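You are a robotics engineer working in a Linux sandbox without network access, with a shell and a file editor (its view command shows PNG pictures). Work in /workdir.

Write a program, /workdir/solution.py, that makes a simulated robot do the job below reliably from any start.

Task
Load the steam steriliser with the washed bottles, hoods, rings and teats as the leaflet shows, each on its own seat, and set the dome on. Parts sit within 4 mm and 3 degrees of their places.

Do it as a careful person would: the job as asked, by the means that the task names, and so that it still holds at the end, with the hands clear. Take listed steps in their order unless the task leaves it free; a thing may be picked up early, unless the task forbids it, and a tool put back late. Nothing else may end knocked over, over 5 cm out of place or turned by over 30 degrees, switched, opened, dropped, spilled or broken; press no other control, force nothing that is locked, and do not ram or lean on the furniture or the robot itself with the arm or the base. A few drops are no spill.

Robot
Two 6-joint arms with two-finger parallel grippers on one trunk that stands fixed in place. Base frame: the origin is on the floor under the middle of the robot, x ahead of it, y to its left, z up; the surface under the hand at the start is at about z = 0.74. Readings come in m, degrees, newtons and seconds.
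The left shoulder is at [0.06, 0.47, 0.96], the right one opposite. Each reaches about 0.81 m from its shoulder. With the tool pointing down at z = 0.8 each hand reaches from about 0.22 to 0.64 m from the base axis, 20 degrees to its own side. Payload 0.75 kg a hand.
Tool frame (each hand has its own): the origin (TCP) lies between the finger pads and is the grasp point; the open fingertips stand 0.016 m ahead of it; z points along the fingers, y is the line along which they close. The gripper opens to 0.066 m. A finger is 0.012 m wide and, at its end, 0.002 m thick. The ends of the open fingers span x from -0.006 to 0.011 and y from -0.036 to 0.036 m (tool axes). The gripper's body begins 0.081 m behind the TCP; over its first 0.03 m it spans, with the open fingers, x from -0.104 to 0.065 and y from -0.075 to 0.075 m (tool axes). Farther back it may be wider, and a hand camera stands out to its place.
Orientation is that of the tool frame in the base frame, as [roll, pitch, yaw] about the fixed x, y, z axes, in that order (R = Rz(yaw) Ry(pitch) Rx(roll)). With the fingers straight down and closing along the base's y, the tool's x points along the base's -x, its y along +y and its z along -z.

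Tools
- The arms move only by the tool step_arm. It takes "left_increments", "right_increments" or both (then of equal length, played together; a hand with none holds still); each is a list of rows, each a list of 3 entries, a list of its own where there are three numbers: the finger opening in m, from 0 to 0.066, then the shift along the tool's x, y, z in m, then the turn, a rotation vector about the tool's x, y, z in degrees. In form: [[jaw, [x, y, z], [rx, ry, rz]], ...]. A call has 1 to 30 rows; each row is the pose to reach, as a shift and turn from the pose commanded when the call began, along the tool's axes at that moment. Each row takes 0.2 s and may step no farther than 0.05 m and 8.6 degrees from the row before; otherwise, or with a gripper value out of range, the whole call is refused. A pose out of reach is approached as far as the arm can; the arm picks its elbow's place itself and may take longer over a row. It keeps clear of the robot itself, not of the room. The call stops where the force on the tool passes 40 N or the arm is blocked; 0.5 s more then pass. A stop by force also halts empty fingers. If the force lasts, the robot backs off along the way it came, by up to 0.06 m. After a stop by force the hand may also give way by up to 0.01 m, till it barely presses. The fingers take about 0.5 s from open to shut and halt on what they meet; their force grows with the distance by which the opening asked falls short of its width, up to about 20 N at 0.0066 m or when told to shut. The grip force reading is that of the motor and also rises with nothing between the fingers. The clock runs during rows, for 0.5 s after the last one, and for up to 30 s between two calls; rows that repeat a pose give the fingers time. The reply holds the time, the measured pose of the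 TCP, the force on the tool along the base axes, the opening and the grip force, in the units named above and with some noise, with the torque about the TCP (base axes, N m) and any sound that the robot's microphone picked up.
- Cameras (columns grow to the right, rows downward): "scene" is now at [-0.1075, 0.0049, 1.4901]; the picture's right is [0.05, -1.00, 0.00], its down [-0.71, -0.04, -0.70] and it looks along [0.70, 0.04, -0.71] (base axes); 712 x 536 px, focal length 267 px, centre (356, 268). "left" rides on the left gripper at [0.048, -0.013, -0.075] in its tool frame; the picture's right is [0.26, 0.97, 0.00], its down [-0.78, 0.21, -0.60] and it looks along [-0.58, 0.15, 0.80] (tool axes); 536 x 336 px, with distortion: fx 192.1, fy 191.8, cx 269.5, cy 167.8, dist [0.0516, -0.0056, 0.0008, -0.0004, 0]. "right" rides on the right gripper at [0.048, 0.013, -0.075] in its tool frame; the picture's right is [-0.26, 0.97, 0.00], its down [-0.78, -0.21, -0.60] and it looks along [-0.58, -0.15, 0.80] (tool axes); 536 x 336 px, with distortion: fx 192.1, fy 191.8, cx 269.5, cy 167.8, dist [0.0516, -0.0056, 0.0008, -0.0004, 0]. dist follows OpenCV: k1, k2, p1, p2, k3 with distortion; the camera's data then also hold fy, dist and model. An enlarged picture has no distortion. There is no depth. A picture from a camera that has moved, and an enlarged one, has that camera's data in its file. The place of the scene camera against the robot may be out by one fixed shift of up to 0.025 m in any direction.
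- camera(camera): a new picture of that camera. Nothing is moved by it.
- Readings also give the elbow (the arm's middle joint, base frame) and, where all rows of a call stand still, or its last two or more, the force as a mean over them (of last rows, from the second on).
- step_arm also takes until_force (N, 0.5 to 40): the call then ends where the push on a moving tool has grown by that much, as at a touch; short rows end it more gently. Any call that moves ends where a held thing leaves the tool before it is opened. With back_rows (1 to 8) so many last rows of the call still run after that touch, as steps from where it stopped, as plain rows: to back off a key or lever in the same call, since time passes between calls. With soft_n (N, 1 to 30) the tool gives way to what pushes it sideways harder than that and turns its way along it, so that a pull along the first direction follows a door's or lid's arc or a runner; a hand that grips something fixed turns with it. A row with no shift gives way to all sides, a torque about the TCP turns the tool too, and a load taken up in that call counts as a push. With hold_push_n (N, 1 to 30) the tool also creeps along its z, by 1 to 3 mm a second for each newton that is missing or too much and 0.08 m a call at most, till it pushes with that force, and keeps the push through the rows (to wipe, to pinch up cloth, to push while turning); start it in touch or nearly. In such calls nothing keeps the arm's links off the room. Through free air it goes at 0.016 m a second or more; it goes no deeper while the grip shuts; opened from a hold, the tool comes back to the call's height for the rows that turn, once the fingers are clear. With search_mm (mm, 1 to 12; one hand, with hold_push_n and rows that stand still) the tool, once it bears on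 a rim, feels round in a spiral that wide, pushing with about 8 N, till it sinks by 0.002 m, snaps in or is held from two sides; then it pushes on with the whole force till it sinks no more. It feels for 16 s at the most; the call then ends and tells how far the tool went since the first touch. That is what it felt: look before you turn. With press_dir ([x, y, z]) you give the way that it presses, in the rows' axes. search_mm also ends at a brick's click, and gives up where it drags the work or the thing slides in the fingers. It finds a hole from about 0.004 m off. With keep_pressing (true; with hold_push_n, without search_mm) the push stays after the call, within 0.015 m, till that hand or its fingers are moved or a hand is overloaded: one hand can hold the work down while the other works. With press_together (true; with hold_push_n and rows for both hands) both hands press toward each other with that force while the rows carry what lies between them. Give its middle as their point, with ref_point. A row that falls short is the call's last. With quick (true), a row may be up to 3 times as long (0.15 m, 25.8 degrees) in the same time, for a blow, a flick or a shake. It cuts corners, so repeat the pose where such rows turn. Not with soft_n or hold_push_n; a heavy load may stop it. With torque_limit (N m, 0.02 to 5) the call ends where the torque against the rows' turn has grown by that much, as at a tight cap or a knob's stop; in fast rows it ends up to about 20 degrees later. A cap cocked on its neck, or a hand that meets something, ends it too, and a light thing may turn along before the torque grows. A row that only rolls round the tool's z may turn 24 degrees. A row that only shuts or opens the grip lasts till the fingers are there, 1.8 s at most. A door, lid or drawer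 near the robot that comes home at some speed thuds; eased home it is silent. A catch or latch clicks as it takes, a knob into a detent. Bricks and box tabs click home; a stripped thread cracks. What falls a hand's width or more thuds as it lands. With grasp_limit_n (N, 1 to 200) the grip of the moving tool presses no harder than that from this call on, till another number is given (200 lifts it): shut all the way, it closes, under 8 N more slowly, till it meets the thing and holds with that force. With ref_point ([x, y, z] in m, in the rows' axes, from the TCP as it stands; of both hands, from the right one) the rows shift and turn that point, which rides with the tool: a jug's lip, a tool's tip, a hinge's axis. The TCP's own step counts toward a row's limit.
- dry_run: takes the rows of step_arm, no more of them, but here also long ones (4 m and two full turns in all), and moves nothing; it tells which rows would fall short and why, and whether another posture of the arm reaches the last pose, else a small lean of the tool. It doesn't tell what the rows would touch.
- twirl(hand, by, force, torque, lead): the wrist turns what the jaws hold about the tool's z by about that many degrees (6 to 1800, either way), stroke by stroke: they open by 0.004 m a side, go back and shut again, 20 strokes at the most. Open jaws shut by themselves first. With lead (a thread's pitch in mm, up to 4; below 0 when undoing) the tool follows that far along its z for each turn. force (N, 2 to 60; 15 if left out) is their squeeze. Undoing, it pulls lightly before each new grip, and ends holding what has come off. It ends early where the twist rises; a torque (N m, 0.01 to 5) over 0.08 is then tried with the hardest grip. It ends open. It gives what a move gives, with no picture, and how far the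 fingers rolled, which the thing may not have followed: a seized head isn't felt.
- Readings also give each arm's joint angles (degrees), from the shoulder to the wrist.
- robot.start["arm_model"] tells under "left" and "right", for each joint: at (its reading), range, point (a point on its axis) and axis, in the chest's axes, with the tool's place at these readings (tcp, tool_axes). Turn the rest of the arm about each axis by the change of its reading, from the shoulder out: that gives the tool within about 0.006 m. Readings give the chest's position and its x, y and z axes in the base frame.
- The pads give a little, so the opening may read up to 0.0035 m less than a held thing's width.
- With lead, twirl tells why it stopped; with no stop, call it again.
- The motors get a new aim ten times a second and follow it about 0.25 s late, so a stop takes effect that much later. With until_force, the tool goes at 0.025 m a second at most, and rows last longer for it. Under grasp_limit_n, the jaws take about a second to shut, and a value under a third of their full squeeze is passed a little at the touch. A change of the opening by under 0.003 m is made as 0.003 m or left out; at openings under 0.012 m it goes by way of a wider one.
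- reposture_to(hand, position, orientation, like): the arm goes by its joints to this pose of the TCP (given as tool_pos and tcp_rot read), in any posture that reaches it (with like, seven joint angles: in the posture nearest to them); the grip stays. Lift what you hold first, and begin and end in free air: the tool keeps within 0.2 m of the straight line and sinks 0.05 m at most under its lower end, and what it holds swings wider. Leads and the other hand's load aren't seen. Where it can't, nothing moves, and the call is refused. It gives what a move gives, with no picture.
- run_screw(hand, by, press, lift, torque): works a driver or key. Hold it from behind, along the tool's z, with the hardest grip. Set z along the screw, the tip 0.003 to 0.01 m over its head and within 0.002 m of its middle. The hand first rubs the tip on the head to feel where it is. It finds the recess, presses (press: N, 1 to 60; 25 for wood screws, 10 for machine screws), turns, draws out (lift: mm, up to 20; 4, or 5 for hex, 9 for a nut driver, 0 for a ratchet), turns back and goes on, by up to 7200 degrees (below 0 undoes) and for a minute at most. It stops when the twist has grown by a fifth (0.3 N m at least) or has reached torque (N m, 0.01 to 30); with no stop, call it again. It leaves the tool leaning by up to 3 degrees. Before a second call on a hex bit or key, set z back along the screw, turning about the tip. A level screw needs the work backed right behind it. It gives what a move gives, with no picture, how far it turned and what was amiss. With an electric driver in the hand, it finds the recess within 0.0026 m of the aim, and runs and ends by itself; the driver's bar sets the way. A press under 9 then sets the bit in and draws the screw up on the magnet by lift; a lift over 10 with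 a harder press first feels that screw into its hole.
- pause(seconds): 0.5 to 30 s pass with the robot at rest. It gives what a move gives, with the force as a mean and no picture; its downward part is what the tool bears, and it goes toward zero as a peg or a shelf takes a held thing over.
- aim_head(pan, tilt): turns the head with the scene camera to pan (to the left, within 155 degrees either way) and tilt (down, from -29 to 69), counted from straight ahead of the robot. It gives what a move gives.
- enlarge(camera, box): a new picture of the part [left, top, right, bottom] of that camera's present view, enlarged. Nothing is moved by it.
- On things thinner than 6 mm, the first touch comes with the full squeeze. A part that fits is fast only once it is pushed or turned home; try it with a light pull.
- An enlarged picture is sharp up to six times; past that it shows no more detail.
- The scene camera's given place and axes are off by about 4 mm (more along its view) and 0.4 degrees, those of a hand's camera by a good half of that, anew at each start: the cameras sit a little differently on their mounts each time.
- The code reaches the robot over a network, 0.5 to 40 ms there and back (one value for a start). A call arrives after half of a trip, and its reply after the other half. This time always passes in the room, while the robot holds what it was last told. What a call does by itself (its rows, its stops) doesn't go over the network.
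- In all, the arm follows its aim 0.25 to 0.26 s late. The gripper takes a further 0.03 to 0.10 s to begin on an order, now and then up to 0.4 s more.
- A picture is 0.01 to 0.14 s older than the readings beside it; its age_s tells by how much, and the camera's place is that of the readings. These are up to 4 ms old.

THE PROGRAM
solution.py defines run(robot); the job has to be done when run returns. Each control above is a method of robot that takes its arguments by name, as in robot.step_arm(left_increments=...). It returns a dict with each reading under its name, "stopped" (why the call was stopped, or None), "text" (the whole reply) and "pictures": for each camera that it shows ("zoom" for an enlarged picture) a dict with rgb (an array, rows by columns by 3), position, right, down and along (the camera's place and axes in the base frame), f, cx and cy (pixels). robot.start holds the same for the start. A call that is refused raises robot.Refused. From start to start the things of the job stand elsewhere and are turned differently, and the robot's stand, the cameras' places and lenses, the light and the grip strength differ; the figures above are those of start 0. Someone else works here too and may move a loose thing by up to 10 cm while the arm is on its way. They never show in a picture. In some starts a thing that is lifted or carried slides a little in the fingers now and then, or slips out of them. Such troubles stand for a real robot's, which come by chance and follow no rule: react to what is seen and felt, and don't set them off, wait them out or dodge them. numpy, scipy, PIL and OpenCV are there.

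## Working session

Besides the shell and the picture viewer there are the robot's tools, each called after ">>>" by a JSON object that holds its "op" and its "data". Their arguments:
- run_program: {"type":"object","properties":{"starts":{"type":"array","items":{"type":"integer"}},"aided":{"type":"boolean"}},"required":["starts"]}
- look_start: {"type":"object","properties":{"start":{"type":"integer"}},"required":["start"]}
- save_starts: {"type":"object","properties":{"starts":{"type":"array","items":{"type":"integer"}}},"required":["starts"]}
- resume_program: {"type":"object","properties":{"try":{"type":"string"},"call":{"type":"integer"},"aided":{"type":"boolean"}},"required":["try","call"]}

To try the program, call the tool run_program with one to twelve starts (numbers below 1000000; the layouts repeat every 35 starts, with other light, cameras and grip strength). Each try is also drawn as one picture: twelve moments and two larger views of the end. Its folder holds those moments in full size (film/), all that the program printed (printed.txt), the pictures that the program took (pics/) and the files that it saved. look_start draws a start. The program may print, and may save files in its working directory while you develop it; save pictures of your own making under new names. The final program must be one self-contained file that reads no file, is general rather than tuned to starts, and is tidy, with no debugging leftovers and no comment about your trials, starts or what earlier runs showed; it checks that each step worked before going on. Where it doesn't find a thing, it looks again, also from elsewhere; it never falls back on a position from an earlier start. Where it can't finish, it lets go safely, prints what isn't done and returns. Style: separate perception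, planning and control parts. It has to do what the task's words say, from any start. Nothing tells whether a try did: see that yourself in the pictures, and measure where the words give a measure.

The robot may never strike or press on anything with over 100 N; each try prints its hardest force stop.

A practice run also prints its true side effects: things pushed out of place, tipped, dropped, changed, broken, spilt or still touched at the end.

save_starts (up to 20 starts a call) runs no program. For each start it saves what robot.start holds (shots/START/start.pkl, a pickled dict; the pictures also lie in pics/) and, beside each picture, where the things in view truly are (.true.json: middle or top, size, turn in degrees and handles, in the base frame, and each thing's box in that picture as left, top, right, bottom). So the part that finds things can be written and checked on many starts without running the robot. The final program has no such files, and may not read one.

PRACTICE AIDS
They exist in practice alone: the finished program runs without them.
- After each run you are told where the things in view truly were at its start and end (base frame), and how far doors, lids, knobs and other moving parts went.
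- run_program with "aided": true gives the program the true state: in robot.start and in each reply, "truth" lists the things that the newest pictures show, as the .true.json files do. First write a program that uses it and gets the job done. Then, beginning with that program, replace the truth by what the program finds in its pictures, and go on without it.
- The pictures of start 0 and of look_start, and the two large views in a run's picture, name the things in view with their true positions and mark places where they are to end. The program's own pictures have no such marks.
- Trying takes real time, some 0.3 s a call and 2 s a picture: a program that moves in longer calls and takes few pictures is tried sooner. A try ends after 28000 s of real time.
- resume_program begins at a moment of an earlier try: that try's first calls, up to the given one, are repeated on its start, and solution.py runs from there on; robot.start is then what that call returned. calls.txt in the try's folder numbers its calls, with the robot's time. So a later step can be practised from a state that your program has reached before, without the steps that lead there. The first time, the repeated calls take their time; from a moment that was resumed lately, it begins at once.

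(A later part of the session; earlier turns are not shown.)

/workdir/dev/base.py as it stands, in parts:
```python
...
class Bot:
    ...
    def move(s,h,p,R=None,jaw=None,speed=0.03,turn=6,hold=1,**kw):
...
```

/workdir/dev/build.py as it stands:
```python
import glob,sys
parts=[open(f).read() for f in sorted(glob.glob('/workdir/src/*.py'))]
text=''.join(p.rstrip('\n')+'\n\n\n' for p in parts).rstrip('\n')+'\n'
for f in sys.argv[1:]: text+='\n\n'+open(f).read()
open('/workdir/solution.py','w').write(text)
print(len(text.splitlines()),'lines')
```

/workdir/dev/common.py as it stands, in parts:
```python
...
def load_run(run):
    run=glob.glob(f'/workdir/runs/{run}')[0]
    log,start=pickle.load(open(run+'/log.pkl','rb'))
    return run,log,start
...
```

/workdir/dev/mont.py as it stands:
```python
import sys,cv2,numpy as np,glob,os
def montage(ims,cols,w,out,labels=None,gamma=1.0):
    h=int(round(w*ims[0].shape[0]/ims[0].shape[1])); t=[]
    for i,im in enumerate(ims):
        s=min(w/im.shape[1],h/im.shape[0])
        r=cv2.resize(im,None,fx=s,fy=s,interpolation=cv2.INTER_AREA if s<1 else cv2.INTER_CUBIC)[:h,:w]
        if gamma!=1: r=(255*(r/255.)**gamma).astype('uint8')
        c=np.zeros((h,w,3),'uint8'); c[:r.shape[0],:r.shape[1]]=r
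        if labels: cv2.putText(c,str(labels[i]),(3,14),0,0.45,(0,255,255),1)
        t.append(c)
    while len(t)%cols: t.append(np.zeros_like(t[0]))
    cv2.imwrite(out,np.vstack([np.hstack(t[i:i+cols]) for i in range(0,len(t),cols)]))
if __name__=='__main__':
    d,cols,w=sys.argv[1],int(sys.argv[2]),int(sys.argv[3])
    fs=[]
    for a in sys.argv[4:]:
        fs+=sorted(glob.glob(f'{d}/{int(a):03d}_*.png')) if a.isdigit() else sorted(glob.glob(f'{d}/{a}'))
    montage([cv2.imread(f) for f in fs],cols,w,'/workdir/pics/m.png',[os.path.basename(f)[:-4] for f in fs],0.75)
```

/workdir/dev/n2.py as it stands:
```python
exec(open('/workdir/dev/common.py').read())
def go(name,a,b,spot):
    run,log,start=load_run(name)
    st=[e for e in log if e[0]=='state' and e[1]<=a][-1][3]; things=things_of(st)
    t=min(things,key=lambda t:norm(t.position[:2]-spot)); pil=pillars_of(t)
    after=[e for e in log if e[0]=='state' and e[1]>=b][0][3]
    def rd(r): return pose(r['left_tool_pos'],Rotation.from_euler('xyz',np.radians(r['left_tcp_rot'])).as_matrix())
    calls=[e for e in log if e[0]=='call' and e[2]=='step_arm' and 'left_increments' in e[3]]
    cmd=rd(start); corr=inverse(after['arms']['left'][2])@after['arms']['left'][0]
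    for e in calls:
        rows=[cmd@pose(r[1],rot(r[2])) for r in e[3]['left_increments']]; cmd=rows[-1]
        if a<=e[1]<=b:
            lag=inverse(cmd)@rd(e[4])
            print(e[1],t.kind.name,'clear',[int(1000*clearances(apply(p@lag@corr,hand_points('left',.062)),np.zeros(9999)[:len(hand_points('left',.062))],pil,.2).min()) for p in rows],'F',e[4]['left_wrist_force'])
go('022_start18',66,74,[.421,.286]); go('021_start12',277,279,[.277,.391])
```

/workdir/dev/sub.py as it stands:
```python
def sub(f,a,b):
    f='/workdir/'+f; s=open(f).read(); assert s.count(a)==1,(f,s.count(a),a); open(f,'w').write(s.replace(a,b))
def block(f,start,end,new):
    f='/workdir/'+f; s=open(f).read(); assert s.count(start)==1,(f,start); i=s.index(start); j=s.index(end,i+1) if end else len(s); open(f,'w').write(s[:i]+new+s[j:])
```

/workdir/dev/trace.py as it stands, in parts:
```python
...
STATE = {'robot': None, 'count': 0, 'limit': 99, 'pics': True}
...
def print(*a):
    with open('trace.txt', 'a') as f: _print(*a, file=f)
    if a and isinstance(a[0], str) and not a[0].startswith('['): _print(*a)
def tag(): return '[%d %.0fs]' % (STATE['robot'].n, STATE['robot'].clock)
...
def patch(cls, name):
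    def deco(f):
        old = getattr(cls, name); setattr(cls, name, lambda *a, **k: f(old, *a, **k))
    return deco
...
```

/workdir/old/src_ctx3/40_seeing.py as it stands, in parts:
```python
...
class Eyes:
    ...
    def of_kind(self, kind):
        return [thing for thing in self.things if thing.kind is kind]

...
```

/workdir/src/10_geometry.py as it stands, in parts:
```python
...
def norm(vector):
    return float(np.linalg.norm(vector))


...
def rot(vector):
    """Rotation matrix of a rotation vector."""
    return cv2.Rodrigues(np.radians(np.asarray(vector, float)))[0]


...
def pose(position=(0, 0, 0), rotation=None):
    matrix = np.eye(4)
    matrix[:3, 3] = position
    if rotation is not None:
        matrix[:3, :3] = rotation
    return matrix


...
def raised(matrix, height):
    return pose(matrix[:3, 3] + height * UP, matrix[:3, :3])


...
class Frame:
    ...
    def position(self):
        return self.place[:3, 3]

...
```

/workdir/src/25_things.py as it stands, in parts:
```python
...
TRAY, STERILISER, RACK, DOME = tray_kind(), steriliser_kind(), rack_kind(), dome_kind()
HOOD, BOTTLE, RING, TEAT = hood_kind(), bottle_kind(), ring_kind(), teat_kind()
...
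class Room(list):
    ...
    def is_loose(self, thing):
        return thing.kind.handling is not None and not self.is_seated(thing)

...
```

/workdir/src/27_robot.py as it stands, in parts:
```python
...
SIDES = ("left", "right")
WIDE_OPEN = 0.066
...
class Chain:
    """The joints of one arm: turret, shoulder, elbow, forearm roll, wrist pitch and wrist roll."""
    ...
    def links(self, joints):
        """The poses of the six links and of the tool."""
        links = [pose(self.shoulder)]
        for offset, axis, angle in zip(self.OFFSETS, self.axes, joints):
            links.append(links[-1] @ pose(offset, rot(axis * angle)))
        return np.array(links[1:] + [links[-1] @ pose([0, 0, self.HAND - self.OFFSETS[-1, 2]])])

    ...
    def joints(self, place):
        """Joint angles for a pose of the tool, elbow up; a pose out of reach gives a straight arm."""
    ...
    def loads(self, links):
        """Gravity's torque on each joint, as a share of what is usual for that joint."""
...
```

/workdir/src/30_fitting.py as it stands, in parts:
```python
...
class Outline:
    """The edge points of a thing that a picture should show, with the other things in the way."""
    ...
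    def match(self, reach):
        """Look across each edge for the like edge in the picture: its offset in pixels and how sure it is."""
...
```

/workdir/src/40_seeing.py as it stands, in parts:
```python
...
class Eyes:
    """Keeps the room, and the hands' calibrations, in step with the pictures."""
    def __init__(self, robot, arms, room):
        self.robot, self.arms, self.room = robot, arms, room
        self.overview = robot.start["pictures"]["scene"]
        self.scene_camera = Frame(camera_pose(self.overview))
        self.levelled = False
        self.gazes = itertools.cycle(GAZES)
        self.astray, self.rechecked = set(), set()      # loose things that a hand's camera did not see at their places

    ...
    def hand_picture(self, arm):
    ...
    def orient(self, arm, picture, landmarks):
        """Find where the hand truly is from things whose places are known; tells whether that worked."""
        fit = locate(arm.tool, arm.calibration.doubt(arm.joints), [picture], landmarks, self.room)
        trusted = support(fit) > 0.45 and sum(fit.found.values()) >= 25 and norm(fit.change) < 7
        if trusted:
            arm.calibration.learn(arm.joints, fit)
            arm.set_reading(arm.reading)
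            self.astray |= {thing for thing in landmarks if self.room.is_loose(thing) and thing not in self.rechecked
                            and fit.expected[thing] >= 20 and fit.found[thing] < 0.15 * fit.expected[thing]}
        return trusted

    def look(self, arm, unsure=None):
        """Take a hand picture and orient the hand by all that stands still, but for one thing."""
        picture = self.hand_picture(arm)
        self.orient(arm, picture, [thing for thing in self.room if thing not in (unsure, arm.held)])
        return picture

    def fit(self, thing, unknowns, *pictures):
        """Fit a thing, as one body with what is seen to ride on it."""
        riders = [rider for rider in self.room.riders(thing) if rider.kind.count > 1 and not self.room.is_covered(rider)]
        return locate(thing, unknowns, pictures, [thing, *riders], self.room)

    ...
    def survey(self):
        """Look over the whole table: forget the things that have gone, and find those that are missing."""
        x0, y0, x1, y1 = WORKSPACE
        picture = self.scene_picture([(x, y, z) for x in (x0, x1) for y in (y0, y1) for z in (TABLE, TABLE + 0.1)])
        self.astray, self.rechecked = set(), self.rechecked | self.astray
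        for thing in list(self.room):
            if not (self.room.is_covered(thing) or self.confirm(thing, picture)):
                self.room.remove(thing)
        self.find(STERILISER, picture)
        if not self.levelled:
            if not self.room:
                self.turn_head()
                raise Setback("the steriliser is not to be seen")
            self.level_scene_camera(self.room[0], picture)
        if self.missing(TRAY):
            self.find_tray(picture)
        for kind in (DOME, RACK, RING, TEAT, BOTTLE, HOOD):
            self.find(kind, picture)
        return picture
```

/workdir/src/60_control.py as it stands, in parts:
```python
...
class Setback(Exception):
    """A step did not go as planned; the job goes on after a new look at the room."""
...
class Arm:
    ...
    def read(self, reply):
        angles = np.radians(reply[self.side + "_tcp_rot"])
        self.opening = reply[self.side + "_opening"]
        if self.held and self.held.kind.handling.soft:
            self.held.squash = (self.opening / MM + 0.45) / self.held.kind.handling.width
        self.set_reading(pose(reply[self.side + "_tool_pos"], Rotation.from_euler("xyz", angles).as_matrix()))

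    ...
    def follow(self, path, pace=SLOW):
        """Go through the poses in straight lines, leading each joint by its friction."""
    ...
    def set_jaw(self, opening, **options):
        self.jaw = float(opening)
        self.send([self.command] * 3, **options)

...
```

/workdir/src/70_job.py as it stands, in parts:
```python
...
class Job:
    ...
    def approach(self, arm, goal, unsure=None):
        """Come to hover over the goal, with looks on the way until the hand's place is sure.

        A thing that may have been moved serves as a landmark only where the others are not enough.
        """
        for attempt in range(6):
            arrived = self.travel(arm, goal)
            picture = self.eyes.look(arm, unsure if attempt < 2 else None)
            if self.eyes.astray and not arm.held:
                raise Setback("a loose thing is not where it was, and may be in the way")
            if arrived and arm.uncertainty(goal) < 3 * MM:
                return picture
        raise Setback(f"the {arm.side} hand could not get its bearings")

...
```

```bash
cd /workdir && for r in 023_start40 023_start35; do grep -E "PICK (hood|teat)|GONE|SETBACK" runs/$r/trace.txt | sed -E 's/(SURVEY [0-9]+).*(\|[a-z]+\*? [0-9./ ]+\|GONE).*/\1 \2/' | cut -c1-130; done; sed -n '/^\[6[4-6][0-9] /p' runs/023_start35/trace.txt | grep -E "inhand|refit|LOWER|PUT|bring" | cut -c1-180
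```

```text
[10 10s] PICK hood left tilt 56 yaws -80 -90 (0.503 0.508 0.744) -> (0.542 0.101 0.800)
[32 50s] PICK hood left tilt 50 yaws -40 -0 (0.503 0.434 0.744) -> (0.471 0.029 0.800)
[34 57s] SETBACK a loose thing is not where it was, and may be in the way
[43 62s] SURVEY 20 |hoo 0.00/0.00 0.4|GONE
[43 62s] PICK hood left tilt 50 yaws -40 -0 (0.503 0.434 0.744) -> (0.471 0.029 0.800)
[74 105s] PICK hood left tilt 30 yaws -50 -90 (0.503 0.360 0.744) -> (0.471 0.172 0.800)
[96 134s] PICK hood left tilt 30 yaws 10 -0 (0.528 0.301 0.744) -> (0.399 0.101 0.800)
[418 525s] PICK teat left tilt 20 yaws 30 -11 (0.361 0.361 0.744) -> (0.516 0.054 0.904)
[422 535s] SETBACK a loose thing is not where it was, and may be in the way
[431 540s] PICK teat left tilt 20 yaws 30 -11 (0.361 0.361 0.744) -> (0.517 0.054 0.904)
[462 579s] PICK teat left tilt 10 yaws -50 -51 (0.361 0.435 0.744) -> (0.518 0.146 0.904)
[493 618s] PICK teat left tilt 10 yaws -40 -51 (0.361 0.287 0.744) -> (0.424 0.056 0.904)
[520 651s] PICK teat left tilt 0 yaws 20 39 (0.361 0.509 0.744) -> (0.426 0.148 0.904)
[10 9s] PICK hood left tilt 56 yaws -80 0 (0.502 0.469 0.744) -> (0.467 -0.020 0.800)
[38 58s] PICK hood left tilt 50 yaws -40 -90 (0.507 0.395 0.744) -> (0.538 0.052 0.800)
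[78 106s] PICK hood left tilt 30 yaws -50 0 (0.513 0.321 0.744) -> (0.395 0.051 0.800)
[108 143s] PICK hood left tilt 30 yaws -50 -90 (0.518 0.247 0.744) -> (0.466 0.123 0.800)
[291 361s] SETBACK a loose thing is not where it was, and may be in the way
[467 567s] SURVEY 20 |tea 0.00/0.00 0.0|GONE
[467 567s] PICK teat left tilt 30 yaws 20 -19 (0.366 0.385 0.744) -> (0.513 0.007 0.904)
[508 615s] PICK teat left tilt 20 yaws 0 -49 (0.434 0.256 0.744) -> (0.421 0.005 0.904)
[540 654s] PICK teat left tilt 10 yaws -30 -40 (0.376 0.237 0.744) -> (0.512 0.098 0.904)
[564 684s] PICK teat left tilt 0 yaws 10 38 (0.361 0.459 0.744) -> (0.422 0.099 0.904)
[640 772s]   refit dome held scene True sup 0.85 n 203 chi 0.9 (-0.0 0.5 -0.2 0.2 -0.1 -0.5) sd (0.2 0.2 0.2 3.0 0.2 2.8)
[640 772s]   inhand dome True  sup 1.00 chi 0.6 (0.3 -0.6 -0.9 0.0 0.3 -0.1) sup 0.98 chi 0.4 (3.2 -0.1 -4.6 -0.1 1.9 0.1) n 44 sq 1.000
[644 778s]   bring 4 calls, z 156.2 left (0.8 -1.0 -0.3 -0.1 -0.0 -0.5) F [3.6, 4.1, -4.9] jaw 30.9
[646 778s]   refit dome held scene True sup 0.82 n 194 chi 0.6 (-0.5 1.0 -0.1 0.3 0.1 -0.5) sd (0.2 0.2 0.2 3.0 0.2 2.8)
[646 778s]   inhand dome True  sup 0.93 chi 0.5 (0.2 -0.6 -0.6 0.1 0.2 -0.1) sup 0.93 chi 0.4 (3.5 0.2 -4.9 -0.1 2.2 0.1) n 43 sq 1.000
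[650 782s]   bring 4 calls, z 156.2 left (-1.0 -0.6 -3.2 -0.1 0.2 -0.1) F [8.8, 8.9, -0.4] jaw 30.9
[652 782s]   refit dome held scene True sup 0.84 n 200 chi 1.5 (-1.3 0.9 -0.3 0.3 0.3 -0.9) sd (0.2 0.2 0.2 3.0 0.2 2.8)
[652 782s]   inhand dome True  sup 0.93 chi 0.4 (0.2 -1.2 -0.5 0.2 0.2 -0.3) sup 0.95 chi 0.3 (3.1 -1.1 -4.2 0.1 1.8 -0.2) n 43 sq 1.000
[656 786s]   bring 4 calls, z 156.2 left (-0.9 0.6 3.1 0.0 -0.2 0.0) F [1.6, 0.2, 0.1] jaw 30.9
[658 786s]   refit dome held scene True sup 0.86 n 202 chi 1.1 (-0.7 1.0 -0.2 0.3 0.1 -0.7) sd (0.1 0.2 0.2 3.0 0.2 2.8)
[658 786s]   inhand dome True  sup 0.95 chi 0.7 (0.2 -1.2 -0.7 0.1 0.3 -0.2) sup 0.93 chi 0.4 (2.3 -1.5 -3.5 0.1 1.5 -0.3) n 43 sq 1.000
[662 790s]   bring 4 calls, z 156.2 left (-2.8 -0.9 -4.0 -0.2 0.2 0.3) F [1.1, 1.5, -5.4] jaw 30.9
[664 790s]   refit dome held scene True sup 0.85 n 202 chi 1.2 (-1.1 1.0 -0.2 0.3 0.3 -0.9) sd (0.2 0.2 0.2 3.0 0.2 2.8)
[664 790s]   inhand dome True  sup 0.98 chi 0.6 (0.3 -1.3 -0.7 0.2 0.3 -0.3) sup 0.98 chi 0.3 (2.0 -1.5 -3.0 0.2 1.2 -0.4) n 42 sq 1.000
[664 790s] LOWER FAILED
[667 793s]   refit dome held scene True sup 0.73 n 169 chi 1.2 (-0.2 0.6 -0.2 0.2 -0.0 -0.7) sd (0.1 0.2 0.2 3.0 0.2 2.8)
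[667 793s]   inhand dome True  sup 0.93 chi 0.6 (0.1 -0.4 -0.5 -0.0 0.2 -0.0) sup 0.93 chi 0.3 (0.8 -0.1 -1.4 -0.1 0.6 0.0) n 44 sq 1.000
[667 793s] PUT dome REPLANNED grip error (-2.9 -0.7 0.4 5.9 -0.5 3.7)
[668 794s]   bring 1 calls, z 221.2 left (-1.1 0.3 1.0 -0.1 0.2 0.1) F [-8.7, -8.5, -6.4] jaw 30.9
[669 795s]   bring 1 calls, z 220.2 left (-1.1 0.2 -0.0 -0.1 0.2 0.1) F [-2.4, -1.8, -3.1] jaw 30.9
```

```bash
cd /workdir && sed -i '$d' dev/n2.py && echo "go('023_start40',11,36,[.503,.286])" >> dev/n2.py && python3 dev/n2.py | cut -c1-200; sed -n '/^\[6[2-9][0-9] /p' runs/023_start35/trace.txt | grep -E "PUT|bring|PICK|REST" | cut -c1-150
```

```text
11 hood clear [200, 200, 200, 200, 200, 200, 200, 200, 200, 200, 200, 200, 200, 200, 200, 200, 200, 200, 200, 200] F [-4.5, -2.1, -0.4]
13 hood clear [200, 200, 200, 200, 200, 200, 199, 194, 193, 191, 191] F [-4.7, -2.6, 1.5]
15 hood clear [193, 195, 196, 196] F [-0.2, -0.5, 2.3]
16 hood clear [194, 192, 190, 187, 185, 185, 183, 182, 182, 182, 182, 182, 182, 182] F [-4.3, -2.0, 2.3]
18 hood clear [183, 183] F [1.9, 1.4, -3.6]
19 hood clear [183, 183, 183] F [4.8, 2.7, -0.7]
20 hood clear [182, 182, 182, 182, 182, 182] F [4.0, 0.3, -4.6]
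23 hood clear [190, 191, 194, 199, 200, 200, 184, 170, 162, 145, 130, 116, 97, 88, 84, 84, 84, 86, 93, 115, 103, 102, 113, 148, 143, 157, 161, 163, 163] F [-5.6, 2.9, 1.1]
25 hood clear [164, 165, 165] F [-7.4, 2.6, -0.5]
26 hood clear [164, 159, 152, 144, 135, 126, 118, 110, 102, 94, 87, 81, 76, 73, 72, 72] F [0.4, 0.0, 1.6]
28 hood clear [73, 68, 66, 66] F [0.2, 0.1, 2.5]
30 hood clear [65, 65, 65] F [-3.4, 2.1, 2.2]
32 hood clear [63, 68, 77, 93, 101, 105, 105] F [1.7, -0.9, -4.1]
33 hood clear [127, 137, 152, 144, 131, 95, 101, 99, 97, 89, 74, 65, 58, 57, 56, 61, 68, 81, 96, 112, 126, 133, 137, 137] F [1.6, 0.5, 2.4]
35 hood clear [139, 143, 154, 169, 184, 200, 200, 200, 200, 200, 200, 200, 200, 200, 200, 200, 200, 200, 200, 200, 200] F [3.4, 1.7, 2.0]
[620 757s] PUT dome  grip error (-3.2 -0.6 0.7 0.9 -0.6 0.3)
[621 759s]   bring 1 calls, z 222.2 left (-0.9 0.1 1.6 0.1 -0.0 0.2) F [4.3, 3.4, 1.3] jaw 30.9
[625 763s]   bring 4 calls, z 220.2 left (0.6 -0.6 -1.5 0.1 -0.0 -0.1) F [5.6, 6.7, -2.0] jaw 30.9
[628 764s]   bring 1 calls, z 220.2 left (0.1 -1.0 -0.5 -0.1 0.2 -0.1) F [12.0, 12.1, 3.2] jaw 30.9
[634 770s]   bring 4 calls, z 170.2 left (1.8 2.6 3.1 0.5 -0.3 0.0) F [-8.2, -7.0, -4.4] jaw 30.9
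[638 772s]   bring 2 calls, z 170.2 left (-1.3 0.0 -0.7 -0.0 0.2 -0.1) F [8.0, 9.3, -2.4] jaw 30.9
[644 778s]   bring 4 calls, z 156.2 left (0.8 -1.0 -0.3 -0.1 -0.0 -0.5) F [3.6, 4.1, -4.9] jaw 30.9
[650 782s]   bring 4 calls, z 156.2 left (-1.0 -0.6 -3.2 -0.1 0.2 -0.1) F [8.8, 8.9, -0.4] jaw 30.9
[656 786s]   bring 4 calls, z 156.2 left (-0.9 0.6 3.1 0.0 -0.2 0.0) F [1.6, 0.2, 0.1] jaw 30.9
[662 790s]   bring 4 calls, z 156.2 left (-2.8 -0.9 -4.0 -0.2 0.2 0.3) F [1.1, 1.5, -5.4] jaw 30.9
[667 793s] PUT dome REPLANNED grip error (-2.9 -0.7 0.4 5.9 -0.5 3.7)
[668 794s]   bring 1 calls, z 221.2 left (-1.1 0.3 1.0 -0.1 0.2 0.1) F [-8.7, -8.5, -6.4] jaw 30.9
[669 795s]   bring 1 calls, z 220.2 left (-1.1 0.2 -0.0 -0.1 0.2 0.1) F [-2.4, -1.8, -3.1] jaw 30.9
[674 800s]   bring 3 calls, z 170.2 left (0.7 0.2 0.5 -0.1 -0.2 -0.1) F [-6.3, -6.5, -4.4] jaw 30.9
[679 804s]   bring 3 calls, z 156.2 left (-0.4 0.3 -0.8 0.0 -0.0 -0.1) F [4.6, 5.3, -2.8] jaw 30.9
[685 809s]   bring 4 calls, z 112.2 left (-0.8 -0.7 -0.7 -0.3 0.2 -0.2) F [-3.0, -2.6, -1.7] jaw 30.9
[690 814s]   bring 3 calls, z 72.2 left (0.4 -0.4 0.5 0.0 0.1 -0.1) F [7.9, 8.7, -3.1] jaw 30.9
[693 815s]   bring 1 calls, z 62.2 left (-0.4 1.2 0.6 0.1 0.3 0.2) F [0.2, 1.2, 0.5] jaw 30.9
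[698 817s] REST dome  level 0.69 askew 0.68 n 211 (0.8 0.2 0.2 0.0) askew (0.8 0.2 0.2 0.0) sd 0.1
```

```bash
cd /workdir && cat > dev/j1.py <<'E'
exec(open('/workdir/dev/common.py').read())
run,log,start=load_run(sys.argv[1]); a,b=int(sys.argv[2]),int(sys.argv[3]); side=sys.argv[4]
ch=Chain(side,start)
def rd(r): return pose(r[side+'_tool_pos'],Rotation.from_euler('xyz',np.radians(r[side+'_tcp_rot'])).as_matrix())
cmd=rd(start); pj=pc=ch.joints(cmd)
np.set_printoptions(precision=2,suppress=True,linewidth=200,floatmode='fixed',sign=' ')
for e in log:
    if e[0]=='call' and e[2]=='step_arm' and side+'_increments' in e[3]:
        rows=[cmd@pose(r[1],rot(r[2])) for r in e[3][side+'_increments']]; cmd=rows[-1]
        j,c=ch.joints(rd(e[4])),ch.joints(cmd)
        if a<=e[1]<=b: print(e[1],len(rows),'dcmd',c-pc,'dj',j-pj,'lag',j-c)
        pj,pc=j,c
print(pj)
E
python3 dev/j1.py 023_start35 629 662 right
```

```text
631 10 dcmd [-0.16 -2.68 14.38  4.97 -9.77 -7.89] dj [-0.37 -2.75 14.34  5.15 -9.33 -7.93] lag [-0.06  1.97 -0.20  0.03  0.67 -0.13]
632 2 dcmd [ 0.25  2.20 -0.43 -0.15 -0.20  0.07] dj [ 0.20  0.01  0.33  0.19 -0.83 -0.40] lag [-0.12 -0.21  0.55  0.37  0.04 -0.60]
633 2 dcmd [ 0.00  0.08 -0.29 -0.30  0.67  0.36] dj [ 0.00 -0.09  0.19 -0.63  0.44  0.63] lag [-0.12 -0.38  1.04  0.04 -0.19 -0.33]
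634 2 dcmd [ 0.00  0.10 -0.31  0.16  0.08 -0.17] dj [-0.02  0.15 -0.28 -0.11  0.35  0.16] lag [-0.13 -0.33  1.07 -0.23  0.08 -0.00]
637 2 dcmd [-0.37  0.28 -0.60  0.92  0.56 -1.09] dj [ 0.03  0.37 -0.88  0.73  0.60 -1.02] lag [ 0.27 -0.24  0.79 -0.42  0.12  0.07]
638 2 dcmd [-0.18 -2.21  0.68  0.14 -0.43 -0.09] dj [-0.35  0.06 -0.22  0.30 -0.04 -0.32] lag [ 0.10  2.03 -0.10 -0.26  0.51 -0.16]
641 6 dcmd [-0.11 -0.08  2.91  2.07 -2.03 -2.74] dj [-0.07 -0.22  2.42  1.56 -1.72 -2.08] lag [ 0.13  1.89 -0.60 -0.77  0.82  0.50]
642 3 dcmd [ 0.00  2.26  0.32  0.24 -0.19 -0.28] dj [ 0.00  0.13  0.94  0.73 -0.91 -0.75] lag [ 0.14 -0.24  0.02 -0.28  0.10  0.03]
643 2 dcmd [-0.00 -0.00 -0.96 -0.33  0.65  0.32] dj [-0.02  0.10 -0.05 -0.48  0.49  0.61] lag [ 0.11 -0.14  0.92 -0.43 -0.06  0.32]
644 3 dcmd [-0.00 -2.22 -0.15  0.29  0.03 -0.37] dj [-0.04 -0.00 -0.49  0.79  0.40 -1.04] lag [ 0.07  2.08  0.58  0.07  0.30 -0.34]
647 2 dcmd [-0.13  2.34 -0.21  0.07  0.34  0.00] dj [ 0.03 -0.13  0.13 -0.22 -0.30  0.18] lag [ 0.24 -0.39  0.91 -0.22 -0.34 -0.16]
648 2 dcmd [-0.07  0.10 -0.09  0.07  0.20 -0.34] dj [-0.11  0.26 -0.10  0.07  0.26 -0.25] lag [ 0.20 -0.22  0.90 -0.22 -0.27 -0.08]
649 2 dcmd [-0.00 -2.29 -0.05  0.00  0.08  0.03] dj [-0.01  0.06 -1.10 -0.06  1.08  0.46] lag [ 0.18  2.14 -0.15 -0.29  0.73  0.35]
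650 3 dcmd [ 0.00 -0.08  1.25 -0.01 -0.75 -0.14] dj [-0.01 -0.11  0.42 -0.07 -0.60 -0.30] lag [ 0.17  2.10 -0.97 -0.35  0.88  0.19]
653 2 dcmd [-0.25  2.70 -1.45  0.78  1.26 -1.09] dj [-0.23  0.78 -0.32  0.48  0.78 -0.82] lag [ 0.19  0.18  0.15 -0.64  0.41  0.46]
654 3 dcmd [-0.00 -2.42  1.00  0.16 -0.47 -0.15] dj [-0.00 -0.36  0.58  0.14 -0.61 -0.17] lag [ 0.19  2.23 -0.27 -0.66  0.28  0.44]
655 3 dcmd [ 0.00 -0.00 -1.11  0.09  0.58 -0.07] dj [-0.15 -0.11 -0.87  0.23  0.77 -0.04] lag [ 0.04  2.12 -0.03 -0.52  0.47  0.47]
656 3 dcmd [ 0.18  2.21  0.98  0.00 -0.40 -0.05] dj [ 0.01  0.30  0.55  0.27 -0.40 -0.44] lag [-0.13  0.21 -0.46 -0.25  0.48  0.08]
659 3 dcmd [-0.31 -0.00 -1.22  0.68  0.95 -0.75] dj [-0.06  0.15 -0.73  0.73  0.80 -0.89] lag [ 0.13  0.36  0.03 -0.20  0.33 -0.06]
660 2 dcmd [ 0.00 -2.07  0.82 -0.25 -0.00  0.09] dj [-0.02 -0.37  0.49 -0.38 -0.01  0.29] lag [ 0.11  2.06 -0.31 -0.33  0.32  0.14]
661 2 dcmd [ 0.00  2.29 -0.83 -0.00 -0.00 -0.00] dj [-0.16  0.49 -0.31  0.42  0.27 -0.35] lag [-0.05  0.27  0.21  0.09  0.59 -0.21]
662 2 dcmd [ 0.23 -2.23  0.00  0.02 -0.26  0.02] dj [ 0.16  0.01 -1.07 -0.95 -0.03  1.16] lag [-0.13  2.50 -0.86 -0.87  0.82  0.92]
[-10.10 -29.54 110.66   0.10  97.99 -12.88]
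```

```bash
cd /workdir && cat > dev/j2.py <<'E'
exec(open('/workdir/dev/common.py').read())
np.set_printoptions(precision=2,suppress=True,linewidth=200,floatmode='fixed',sign=' ')
def data(name,side):
    run,log,start=load_run(name); ch=Chain(side,start)
    def rd(r): return pose(r[side+'_tool_pos'],Rotation.from_euler('xyz',np.radians(r[side+'_tcp_rot'])).as_matrix())
    cmd=rd(start); pj=pc=ch.joints(cmd); out=[]
    for e in log:
        if e[0]=='call' and e[2]=='step_arm' and side+'_increments' in e[3]:
            rows=[cmd@pose(r[1],rot(r[2])) for r in e[3][side+'_increments']]; cmd=rows[-1]
            j,c=ch.joints(rd(e[4])),ch.joints(cmd)
            out.append((c-pc,j-pj,j-c,pj-pc,len(rows),ch.loads(ch.links(j))))
            if e[4]['stopped']: cmd=rd(e[4]); c=j
            pj,pc=j,c
    return [np.array(x) for x in zip(*out)]
if __name__=='__main__':
  for name in sys.argv[1:]:
    for side in SIDES:
        dc,dj,lag,plag,n,ld=data(name,side)
        for J in (1,2,4):
            # small moves in which this joint moved, and also in the call before
            m=(np.abs(dj).max(1)<6)&(np.abs(dj[:,J])>.12); m[1:]&=np.abs(dj[:-1,J])>.12; m[0]=False
            w=np.sign(dj); dw=(w-np.roll(w,1,0))[m]; dl=(lag-plag)[m]
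            others=[k for k in (1,2,4) if k!=J]
            X0=dw[:,[J]]; X1=np.c_[X0,dl[:,others]]
            r=[np.linalg.lstsq(X,dl[:,J],rcond=None)[0] for X in (X0,X1)]
            print(name,side[0],'J',J,'n',m.sum(),'rms %.2f'%np.std(dl[:,J]-X0@r[0]),r[0],'with coupling %.2f'%np.std(dl[:,J]-X1@r[1]),r[1])
E
python3 dev/j2.py 023_start35 023_start40 023_start19 022_start18
```

```text
023_start35 l J 1 n 100 rms 0.25 [-0.75] with coupling 0.20 [-0.76 -0.10  0.26]
023_start35 l J 2 n 146 rms 0.56 [-0.26] with coupling 0.29 [-0.21 -0.07 -1.08]
023_start35 l J 4 n 160 rms 0.41 [-0.07] with coupling 0.26 [ 0.02 -0.00 -0.53]
023_start35 r J 1 n 25 rms 0.54 [-0.94] with coupling 0.51 [-0.89 -0.19  0.31]
023_start35 r J 2 n 42 rms 0.67 [-0.16] with coupling 0.29 [-0.16 -0.07 -1.27]
023_start35 r J 4 n 40 rms 0.42 [-0.02] with coupling 0.20 [ 0.04  0.05 -0.51]
023_start40 l J 1 n 96 rms 0.38 [-0.75] with coupling 0.36 [-0.73 -0.32 -0.10]
023_start40 l J 2 n 141 rms 0.41 [-0.23] with coupling 0.27 [-0.19 -0.04 -0.87]
023_start40 l J 4 n 149 rms 0.32 [-0.09] with coupling 0.24 [-0.04 -0.03 -0.44]
023_start40 r J 1 n 12 rms 0.37 [-0.77] with coupling 0.29 [-0.79  0.29  0.91]
023_start40 r J 2 n 24 rms 0.49 [-0.13] with coupling 0.31 [-0.18  0.15 -1.03]
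023_start40 r J 4 n 26 rms 0.35 [ 0.00] with coupling 0.28 [ 0.03  0.06 -0.40]
023_start19 l J 1 n 80 rms 0.40 [-0.74] with coupling 0.36 [-0.73 -0.39  0.01]
023_start19 l J 2 n 114 rms 0.37 [-0.20] with coupling 0.22 [-0.16 -0.05 -0.88]
023_start19 l J 4 n 122 rms 0.33 [-0.06] with coupling 0.24 [-0.00 -0.01 -0.53]
023_start19 r J 1 n 10 rms 0.43 [-0.68] with coupling 0.39 [-0.68  0.13  0.54]
023_start19 r J 2 n 12 rms 0.30 [-0.41] with coupling 0.21 [-0.38  0.01 -0.60]
023_start19 r J 4 n 8 rms 0.22 [-0.18] with coupling 0.22 [-0.15  0.03 -0.03]
022_start18 l J 1 n 85 rms 0.34 [-0.62] with coupling 0.31 [-0.64 -0.11  0.29]
022_start18 l J 2 n 121 rms 0.29 [-0.34] with coupling 0.25 [-0.31 -0.06 -0.43]
022_start18 l J 4 n 134 rms 0.31 [-0.11] with coupling 0.28 [-0.06  0.00 -0.28]
022_start18 r J 1 n 4 rms 0.69 [-0.58] with coupling 0.54 [-0.66  1.52  1.27]
022_start18 r J 2 n 17 rms 0.37 [-0.08] with coupling 0.20 [-0.14  0.05 -0.76]
022_start18 r J 4 n 17 rms 0.41 [ 0.09] with coupling 0.22 [ 0.16  0.07 -0.91]
```

```bash
cd /workdir && python3 - <<'E'
exec(open('/workdir/dev/sub.py').read())
f='src/40_seeing.py'
sub(f,"""            self.astray |= {thing for thing in landmarks if self.room.is_loose(thing) and thing not in self.rechecked
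                            and fit.expected[thing] >= 20 and fit.found[thing] < 0.15 * fit.expected[thing]}
""","")
sub(f,"""    def look(self, arm, unsure=None):
        \"\"\"Take a hand picture and orient the hand by all that stands still, but for one thing.\"\"\"
        picture = self.hand_picture(arm)
        self.orient(arm, picture, [thing for thing in self.room if thing not in (unsure, arm.held)])
        return picture
""","""    def note_strays(self, arm, picture, things):
        \"\"\"Note the loose things near a hand that its picture should show and does not; each counts once.\"\"\"
        for thing in things:
            if self.room.is_loose(thing) and thing not in self.rechecked and norm(thing.position - arm.tool.position) < 0.25:
                outline = Outline(picture, thing, self.room)
                if len(outline) >= 20 and np.mean(outline.match(4)[1] > 0.4) < 0.2:
                    self.strays.add(thing)

    def look(self, arm, unsure=None):
        \"\"\"Take a hand picture and orient the hand by all that stands still, but for one thing.\"\"\"
        picture = self.hand_picture(arm)
        landmarks = [thing for thing in self.room if thing not in (unsure, arm.held)]
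        if self.orient(arm, picture, landmarks):
            self.note_strays(arm, picture, landmarks)
        return picture
""")
sub(f,"self.astray, self.rechecked = set(), set()      # loose things that a hand's camera did not see at their places","self.strays, self.rechecked = set(), set()")
sub(f,"self.astray, self.rechecked = set(), self.rechecked | self.astray","self.strays, self.rechecked = set(), self.rechecked | self.strays")
sub('src/70_job.py','''            if self.eyes.astray and not arm.held:
                raise Setback("a loose thing is not where it was, and may be in the way")''','''            if self.eyes.strays and not arm.held:
                raise Setback("a loose thing is not seen where it was, and may be in the way")''')
E
grep -n astray src/*.py; cat > dev/hide.py <<'E'
# ---- development: make the survey miss things, to exercise the search and the head turn
STATE['limit'] = 2
_find = Eyes.find
HIDE = {'n': 0}
def find(self, kind, picture):
    if kind is STERILISER and HIDE['n'] == 0:
        HIDE['n'] = 1; return
    _find(self, kind, picture)
    if kind is HOOD and picture.camera is self.scene_camera and len(self.room.of_kind(HOOD)) == 4 and HIDE['n'] == 1:
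        HIDE['n'] = 2; t = min(self.room.of_kind(HOOD), key=lambda t: t.position[1]); print(tag(), 'HIDDEN', t.position); self.room.remove(t)
    elif picture.camera is not self.scene_camera: print(tag(), 'SEARCHED', kind.name, [t.position for t in self.room.of_kind(kind)])
Eyes.find = find
E
python3 dev/build.py dev/hooks.py dev/trace.py dev/hide.py
```

```text
1810 lines
```

>>> {"op": "run_program", "data": {"starts": [36]}}

```text
start 36: the program ran to its end; ended at 119 s after 91 calls; force stops 0; side effects: none; picture: runs/024_start36/film.png
truly, at the start (base frame, m): steam steriliser middle [0.426, 0.1, 0.832], turned -90.0 degrees; purple washed hood middle [0.461, 0.516, 0.767], turned -90.0 degrees; purple washed ring middle [0.387, 0.516, 0.754], turned -90.0 degrees; purple washed bottle middle [0.543, 0.442, 0.79], turned 90.0 degrees; amber teat middle [0.319, 0.516, 0.765], turned -90.0 degrees; purple washed hood middle [0.461, 0.442, 0.767], turned -90.0 degrees; purple washed ring middle [0.387, 0.442, 0.754], turned -90.0 degrees; amber teat middle [0.319, 0.442, 0.765], turned -90.0 degrees; purple washed bottle middle [0.543, 0.516, 0.79], turned 90.0 degrees; purple washed bottle middle [0.543, 0.368, 0.79], turned 90.0 degrees; purple washed hood middle [0.461, 0.368, 0.767], turned -90.0 degrees; purple washed ring middle [0.387, 0.368, 0.754], turned -90.0 degrees; upper rack middle [0.346, -0.135, 0.762], turned -90.0 degrees; amber teat middle [0.319, 0.368, 0.765], turned -90.0 degrees; purple washed bottle middle [0.543, 0.294, 0.79], turned 90.0 degrees; purple washed hood middle [0.461, 0.294, 0.767], turned -90.0 degrees
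truly, at the end (base frame, m): steam steriliser middle [0.426, 0.1, 0.832], turned -90.0 degrees; purple washed hood middle [0.499, 0.1, 0.823], turned -100.0 degrees; purple washed ring middle [0.387, 0.516, 0.754], turned -90.0 degrees; purple washed bottle middle [0.543, 0.442, 0.79], turned 90.0 degrees; amber teat middle [0.319, 0.516, 0.765], turned -90.0 degrees; purple washed hood middle [0.426, 0.029, 0.823], turned -19.0 degrees; purple washed ring middle [0.387, 0.442, 0.754], turned -90.0 degrees; amber teat middle [0.319, 0.442, 0.765], turned -90.0 degrees; purple washed bottle middle [0.543, 0.516, 0.79], turned 90.0 degrees; purple washed bottle middle [0.543, 0.368, 0.79], turned 90.0 degrees; purple washed hood middle [0.461, 0.368, 0.767], turned -90.0 degrees; purple washed ring middle [0.387, 0.368, 0.754], turned -90.0 degrees; upper rack middle [0.346, -0.135, 0.762], turned -90.0 degrees; amber teat middle [0.319, 0.368, 0.765], turned -90.0 degrees; purple washed bottle middle [0.543, 0.294, 0.79], turned 90.0 degrees; purple washed hood middle [0.461, 0.294, 0.767], turned -90.0 degrees
Setback: the steriliser is not to be seen.
END [91 119s] real 130
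```

```bash
cd /workdir && sed -n 1,32p runs/024_start36/trace.txt | cut -c1-230
```

```text
[1 4s]   travel l True sigma 21.8 left (2.4 0.4 0.7 0.7 -0.0 0.3)
[2 10s]   travel r True sigma 21.6 left (3.8 0.3 4.0 -1.6 -0.3 -0.4)
[16 11s] SETBACK the steriliser is not to be seen
Setback: the steriliser is not to be seen.
[24 11s]   refit steriliser  scene True sup 0.89 n 976 chi 0.8 (0.2 -0.4 2.4 -0.4 -0.1 -0.1) sd (0.3 0.1 0.3 0.0 0.1 0.1)
[24 11s] HIDDEN [0.4735 0.2934 0.744 ]
[24 11s] SURVEY 19 
[25 20s]   travel l True sigma 25.7 left (-1.8 -0.2 -103.2 -0.3 0.7 -0.1)
[26 20s]   orient l True sup 0.76 n 1003 chi 0.9 (11.9 -1.9 0.4 -0.0 0.8 -0.8) sd (0.5 0.7 0.5 0.1 0.1 0.1)
[26 20s] SEARCHED hood [array([0.4731, 0.4414, 0.744 ]), array([0.4728, 0.5154, 0.744 ]), array([0.4733, 0.3674, 0.744 ])]
[27 23s]   travel l True sigma 8.0 left (-0.1 4.8 -8.9 -0.1 -0.3 0.4)
[28 23s]   orient l True sup 0.77 n 661 chi 0.8 (1.6 1.7 2.5 0.0 0.0 0.1) sd (0.3 0.3 0.2 0.1 0.1 0.1)
[28 23s] SEARCHED hood [array([0.4731, 0.4414, 0.744 ]), array([0.4728, 0.5154, 0.744 ]), array([0.4733, 0.3674, 0.744 ]), array([0.4735, 0.2938, 0.744 ])]
[29 28s]   travel l True sigma 4.2 left (-0.7 -1.4 1.4 0.4 0.3 -0.1)
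[29 28s] PICK hood left tilt 56 yaws -80 -90 (0.473 0.515 0.744) -> (0.510 0.099 0.800)
[30 34s]   travel l True sigma 4.9 left (-0.3 4.1 -16.6 0.0 0.1 0.2)
[31 34s]   orient l True sup 0.64 n 903 chi 0.3 (0.5 0.4 0.0 0.0 0.1 -0.3) sd (0.2 0.1 0.1 0.0 0.1 0.0)
[31 34s]   refit hood   True sup 0.70 n 31 chi 0.1 (0.2 0.3 -0.0 0.0 0.0 0.0) sd (0.3 0.5 0.7)
[32 36s]   travel l True sigma 2.9 left (-0.8 3.5 -47.4 -0.3 -0.2 0.5)
[33 36s]   orient l True sup 0.70 n 826 chi 0.6 (0.1 -0.4 0.5 0.1 -0.1 0.1) sd (0.2 0.2 0.1 0.0 0.1 0.0)
[35 39s]   bring 2 calls, z 83.5 left (-0.9 0.6 0.5 -0.0 -0.1 -0.1) F [4.6, 3.0, -4.4] jaw 61.1
[36 41s]   bring 1 calls, z 35.6 left (-0.3 0.4 0.1 -0.0 0.2 0.2) F [-2.4, -1.8, 2.6] jaw 61.1
[37 41s]   orient l True sup 0.69 n 372 chi 1.0 (-0.3 -0.2 -0.5 -0.1 -0.0 0.0) sd (0.2 0.3 0.1 0.1 0.0 0.0)
[37 41s]   refit hood   True sup 0.82 n 36 chi 0.1 (-0.2 -0.1 0.0 0.0 0.0 0.0) sd (0.2 0.7 0.3)
[38 43s]   jaw 0 {'grasp_limit_n': 10} -> 0.0484 8.1
[40 45s]   orient l True sup 0.66 n 397 chi 1.0 (-0.1 0.4 0.0 -0.0 0.0 -0.0) sd (0.2 0.2 0.1 0.1 0.0 0.0)
[40 45s]   inhand hood True  sup 0.93 chi 0.5 (0.2 -0.2 0.0 0.2 0.2 -0.3) sup 0.91 chi 0.2 (0.2 -0.2 0.0 0.3 0.3 -0.4) n 44 sq 1.000
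[41 45s]   carrier ste 0.89/0.89 0.0 (0.0 0.0 0.0 0.0 0.0 0.0)
[42 52s]   travel l True sigma 6.0 left (-1.0 -4.7 -103.3 -0.8 0.3 -0.1)
[43 52s]   orient l True sup 0.67 n 420 chi 0.4 (-0.4 1.1 0.3 -0.1 0.1 0.1) sd (0.2 0.3 0.1 0.0 0.1 0.1)
[43 52s]   inhand hood True  sup 0.84 chi 1.0 (0.5 -0.1 -0.5 0.2 0.7 -0.3) sup 0.82 chi 0.3 (0.7 -0.3 -1.3 0.3 1.0 -0.4) n 44 sq 1.000
[43 52s] PUT hood  grip error (-1.1 -0.2 -1.2 0.4 0.8 -0.6)
```

```bash
cd /workdir && cat > dev/drop.py <<'E'
# ---- development: let one part of each kind fall, to exercise the recovery
DROPS = {'hood': 1, 'bottle': 1, 'ring': 1, 'teat': 1, 'rack': 0}
@patch(Job, 'carry')
def _(old, self, move):
    arm, kind = move.arm, move.thing.kind
    if DROPS.get(kind.name):
        DROPS[kind.name] -= 1
        arm.follow([raised(arm.tool.place, max(0.002, 0.784 - arm.held.position[2]))])
        print(tag(), 'DROP', kind.name, arm.held.position)
        arm.set_jaw(WIDE_OPEN); arm.follow([raised(arm.tool.place, 0.07)]); arm.set_jaw(0.0)
        raise Setback('dropped for practice')
    return old(self, move)
E
python3 dev/build.py dev/hooks.py dev/trace.py dev/drop.py
```

```text
1810 lines
```

>>> {"op": "run_program", "data": {"starts": [37,44]}}

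```text
start 37: the program ran to its end; ended at 168 s after 170 calls; force stops 0; side effects: none; picture: runs/025_start37/film.png
truly, at the start (base frame, m): steam steriliser middle [0.376, 0.05, 0.832], turned -90.0 degrees; purple washed hood middle [0.411, 0.466, 0.767], turned -90.0 degrees; purple washed ring middle [0.337, 0.466, 0.754], turned -90.0 degrees; purple washed bottle middle [0.493, 0.392, 0.79], turned 90.0 degrees; amber teat middle [0.269, 0.466, 0.765], turned -90.0 degrees; purple washed hood middle [0.411, 0.392, 0.767], turned -90.0 degrees; purple washed ring middle [0.337, 0.392, 0.754], turned -90.0 degrees; amber teat middle [0.269, 0.392, 0.765], turned -90.0 degrees; purple washed bottle middle [0.493, 0.466, 0.79], turned 90.0 degrees; purple washed bottle middle [0.493, 0.318, 0.79], turned 90.0 degrees; purple washed hood middle [0.411, 0.318, 0.767], turned -90.0 degrees; purple washed ring middle [0.337, 0.318, 0.754], turned -90.0 degrees; upper rack middle [0.296, -0.185, 0.762], turned -90.0 degrees; amber teat middle [0.269, 0.318, 0.765], turned -90.0 degrees; purple washed bottle middle [0.493, 0.244, 0.79], turned 90.0 degrees; purple washed hood middle [0.411, 0.244, 0.767], turned -90.0 degrees
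truly, at the end (base frame, m): steam steriliser middle [0.376, 0.05, 0.832], turned -90.0 degrees; purple washed hood middle [0.411, 0.466, 0.767], turned -90.0 degrees; purple washed ring middle [0.337, 0.466, 0.754], turned -90.0 degrees; purple washed bottle middle [0.493, 0.392, 0.79], turned 90.0 degrees; amber teat middle [0.269, 0.466, 0.765], turned -90.0 degrees; purple washed hood middle [0.411, 0.392, 0.767], turned -90.0 degrees; purple washed ring middle [0.337, 0.392, 0.754], turned -90.0 degrees; amber teat middle [0.269, 0.392, 0.765], turned -90.0 degrees; purple washed bottle middle [0.493, 0.466, 0.79], turned 90.0 degrees; purple washed bottle middle [0.493, 0.318, 0.79], turned 90.0 degrees; purple washed hood middle [0.411, 0.318, 0.767], turned -90.0 degrees; purple washed ring middle [0.337, 0.318, 0.754], turned -90.0 degrees; upper rack middle [0.296, -0.185, 0.762], turned -90.0 degrees; amber teat middle [0.269, 0.318, 0.765], turned -90.0 degrees; purple washed bottle middle [0.493, 0.244, 0.79], turned 90.0 degrees; purple washed hood middle [0.411, 0.244, 0.767], turned -90.0 degrees
Setback: the left hand could not get its bearings.
Setback: the left hand could not get its bearings.
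Setback: the left hand could not get its bearings.
Setback: the left hand could not get its bearings.
Setback: the left hand could not get its bearings.
Setback: the left hand could not get its bearings.
Setback: the left hand could not get its bearings.
Setback: the left hand could not get its bearings.
Not done: 4 x hood, 4 x bottle, 1 x rack, 4 x ring, 4 x teat, 1 x dome
END [170 168s] real 179

start 44: the program ran to its end; ended at 937 s after 744 calls; force stops 0; side effects: none; picture: runs/025_start44/film.png
truly, at the start (base frame, m): steam steriliser middle [0.476, 0.1, 0.832], turned -90.0 degrees; purple washed hood middle [0.515, 0.517, 0.767], turned -87.0 degrees; purple washed ring middle [0.441, 0.513, 0.754], turned -87.0 degrees; purple washed bottle middle [0.6, 0.447, 0.79], turned 93.0 degrees; amber teat middle [0.373, 0.509, 0.765], turned -87.0 degrees; purple washed hood middle [0.519, 0.443, 0.767], turned -87.0 degrees; purple washed ring middle [0.445, 0.439, 0.754], turned -87.0 degrees; amber teat middle [0.377, 0.435, 0.765], turned -87.0 degrees; purple washed bottle middle [0.597, 0.521, 0.79], turned 93.0 degrees; purple washed bottle middle [0.604, 0.373, 0.79], turned 93.0 degrees; purple washed hood middle [0.522, 0.369, 0.767], turned -87.0 degrees; purple washed ring middle [0.449, 0.365, 0.754], turned -87.0 degrees; upper rack middle [0.385, -0.124, 0.762], turned -88.0 degrees; amber teat middle [0.381, 0.362, 0.765], turned -87.0 degrees; purple washed bottle middle [0.608, 0.299, 0.79], turned 93.0 degrees; purple washed hood middle [0.526, 0.295, 0.767], turned -87.0 degrees
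truly, at the end (base frame, m): steam steriliser middle [0.476, 0.1, 0.832], turned -90.0 degrees; purple washed ring middle [0.413, 0.101, 0.912], turned -167.0 degrees; amber teat middle [0.43, 0.146, 0.925], turned -67.0 degrees; purple washed hood middle [0.477, 0.028, 0.823], turned -46.0 degrees; purple washed ring middle [0.476, 0.163, 0.912], turned -87.0 degrees; amber teat middle [0.521, 0.054, 0.925], turned -93.0 degrees; purple washed bottle middle [0.425, 0.05, 0.846], turned 124.0 degrees; purple washed ring middle [0.54, 0.1, 0.912], turned -87.0 degrees; upper rack middle [0.476, 0.1, 0.921], turned -91.0 degrees; amber teat middle [0.521, 0.146, 0.925], turned -93.0 degrees; purple washed bottle middle [0.425, 0.152, 0.846], turned 84.0 degrees; purple washed hood middle [0.405, 0.1, 0.823], turned -37.0 degrees; steriliser dome middle [0.477, 0.1, 0.893], turned -69.0 degrees; purple washed ring middle [0.476, 0.038, 0.912], turned 33.0 degrees; amber teat middle [0.429, 0.055, 0.925], turned -101.0 degrees
Setback: dropped for practice.
Setback: dropped for practice.
Setback: dropped for practice.
Setback: the teat is not where it was.
Setback: dropped for practice.
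The steriliser is loaded and its dome is on.
END [744 937s] real 984
```

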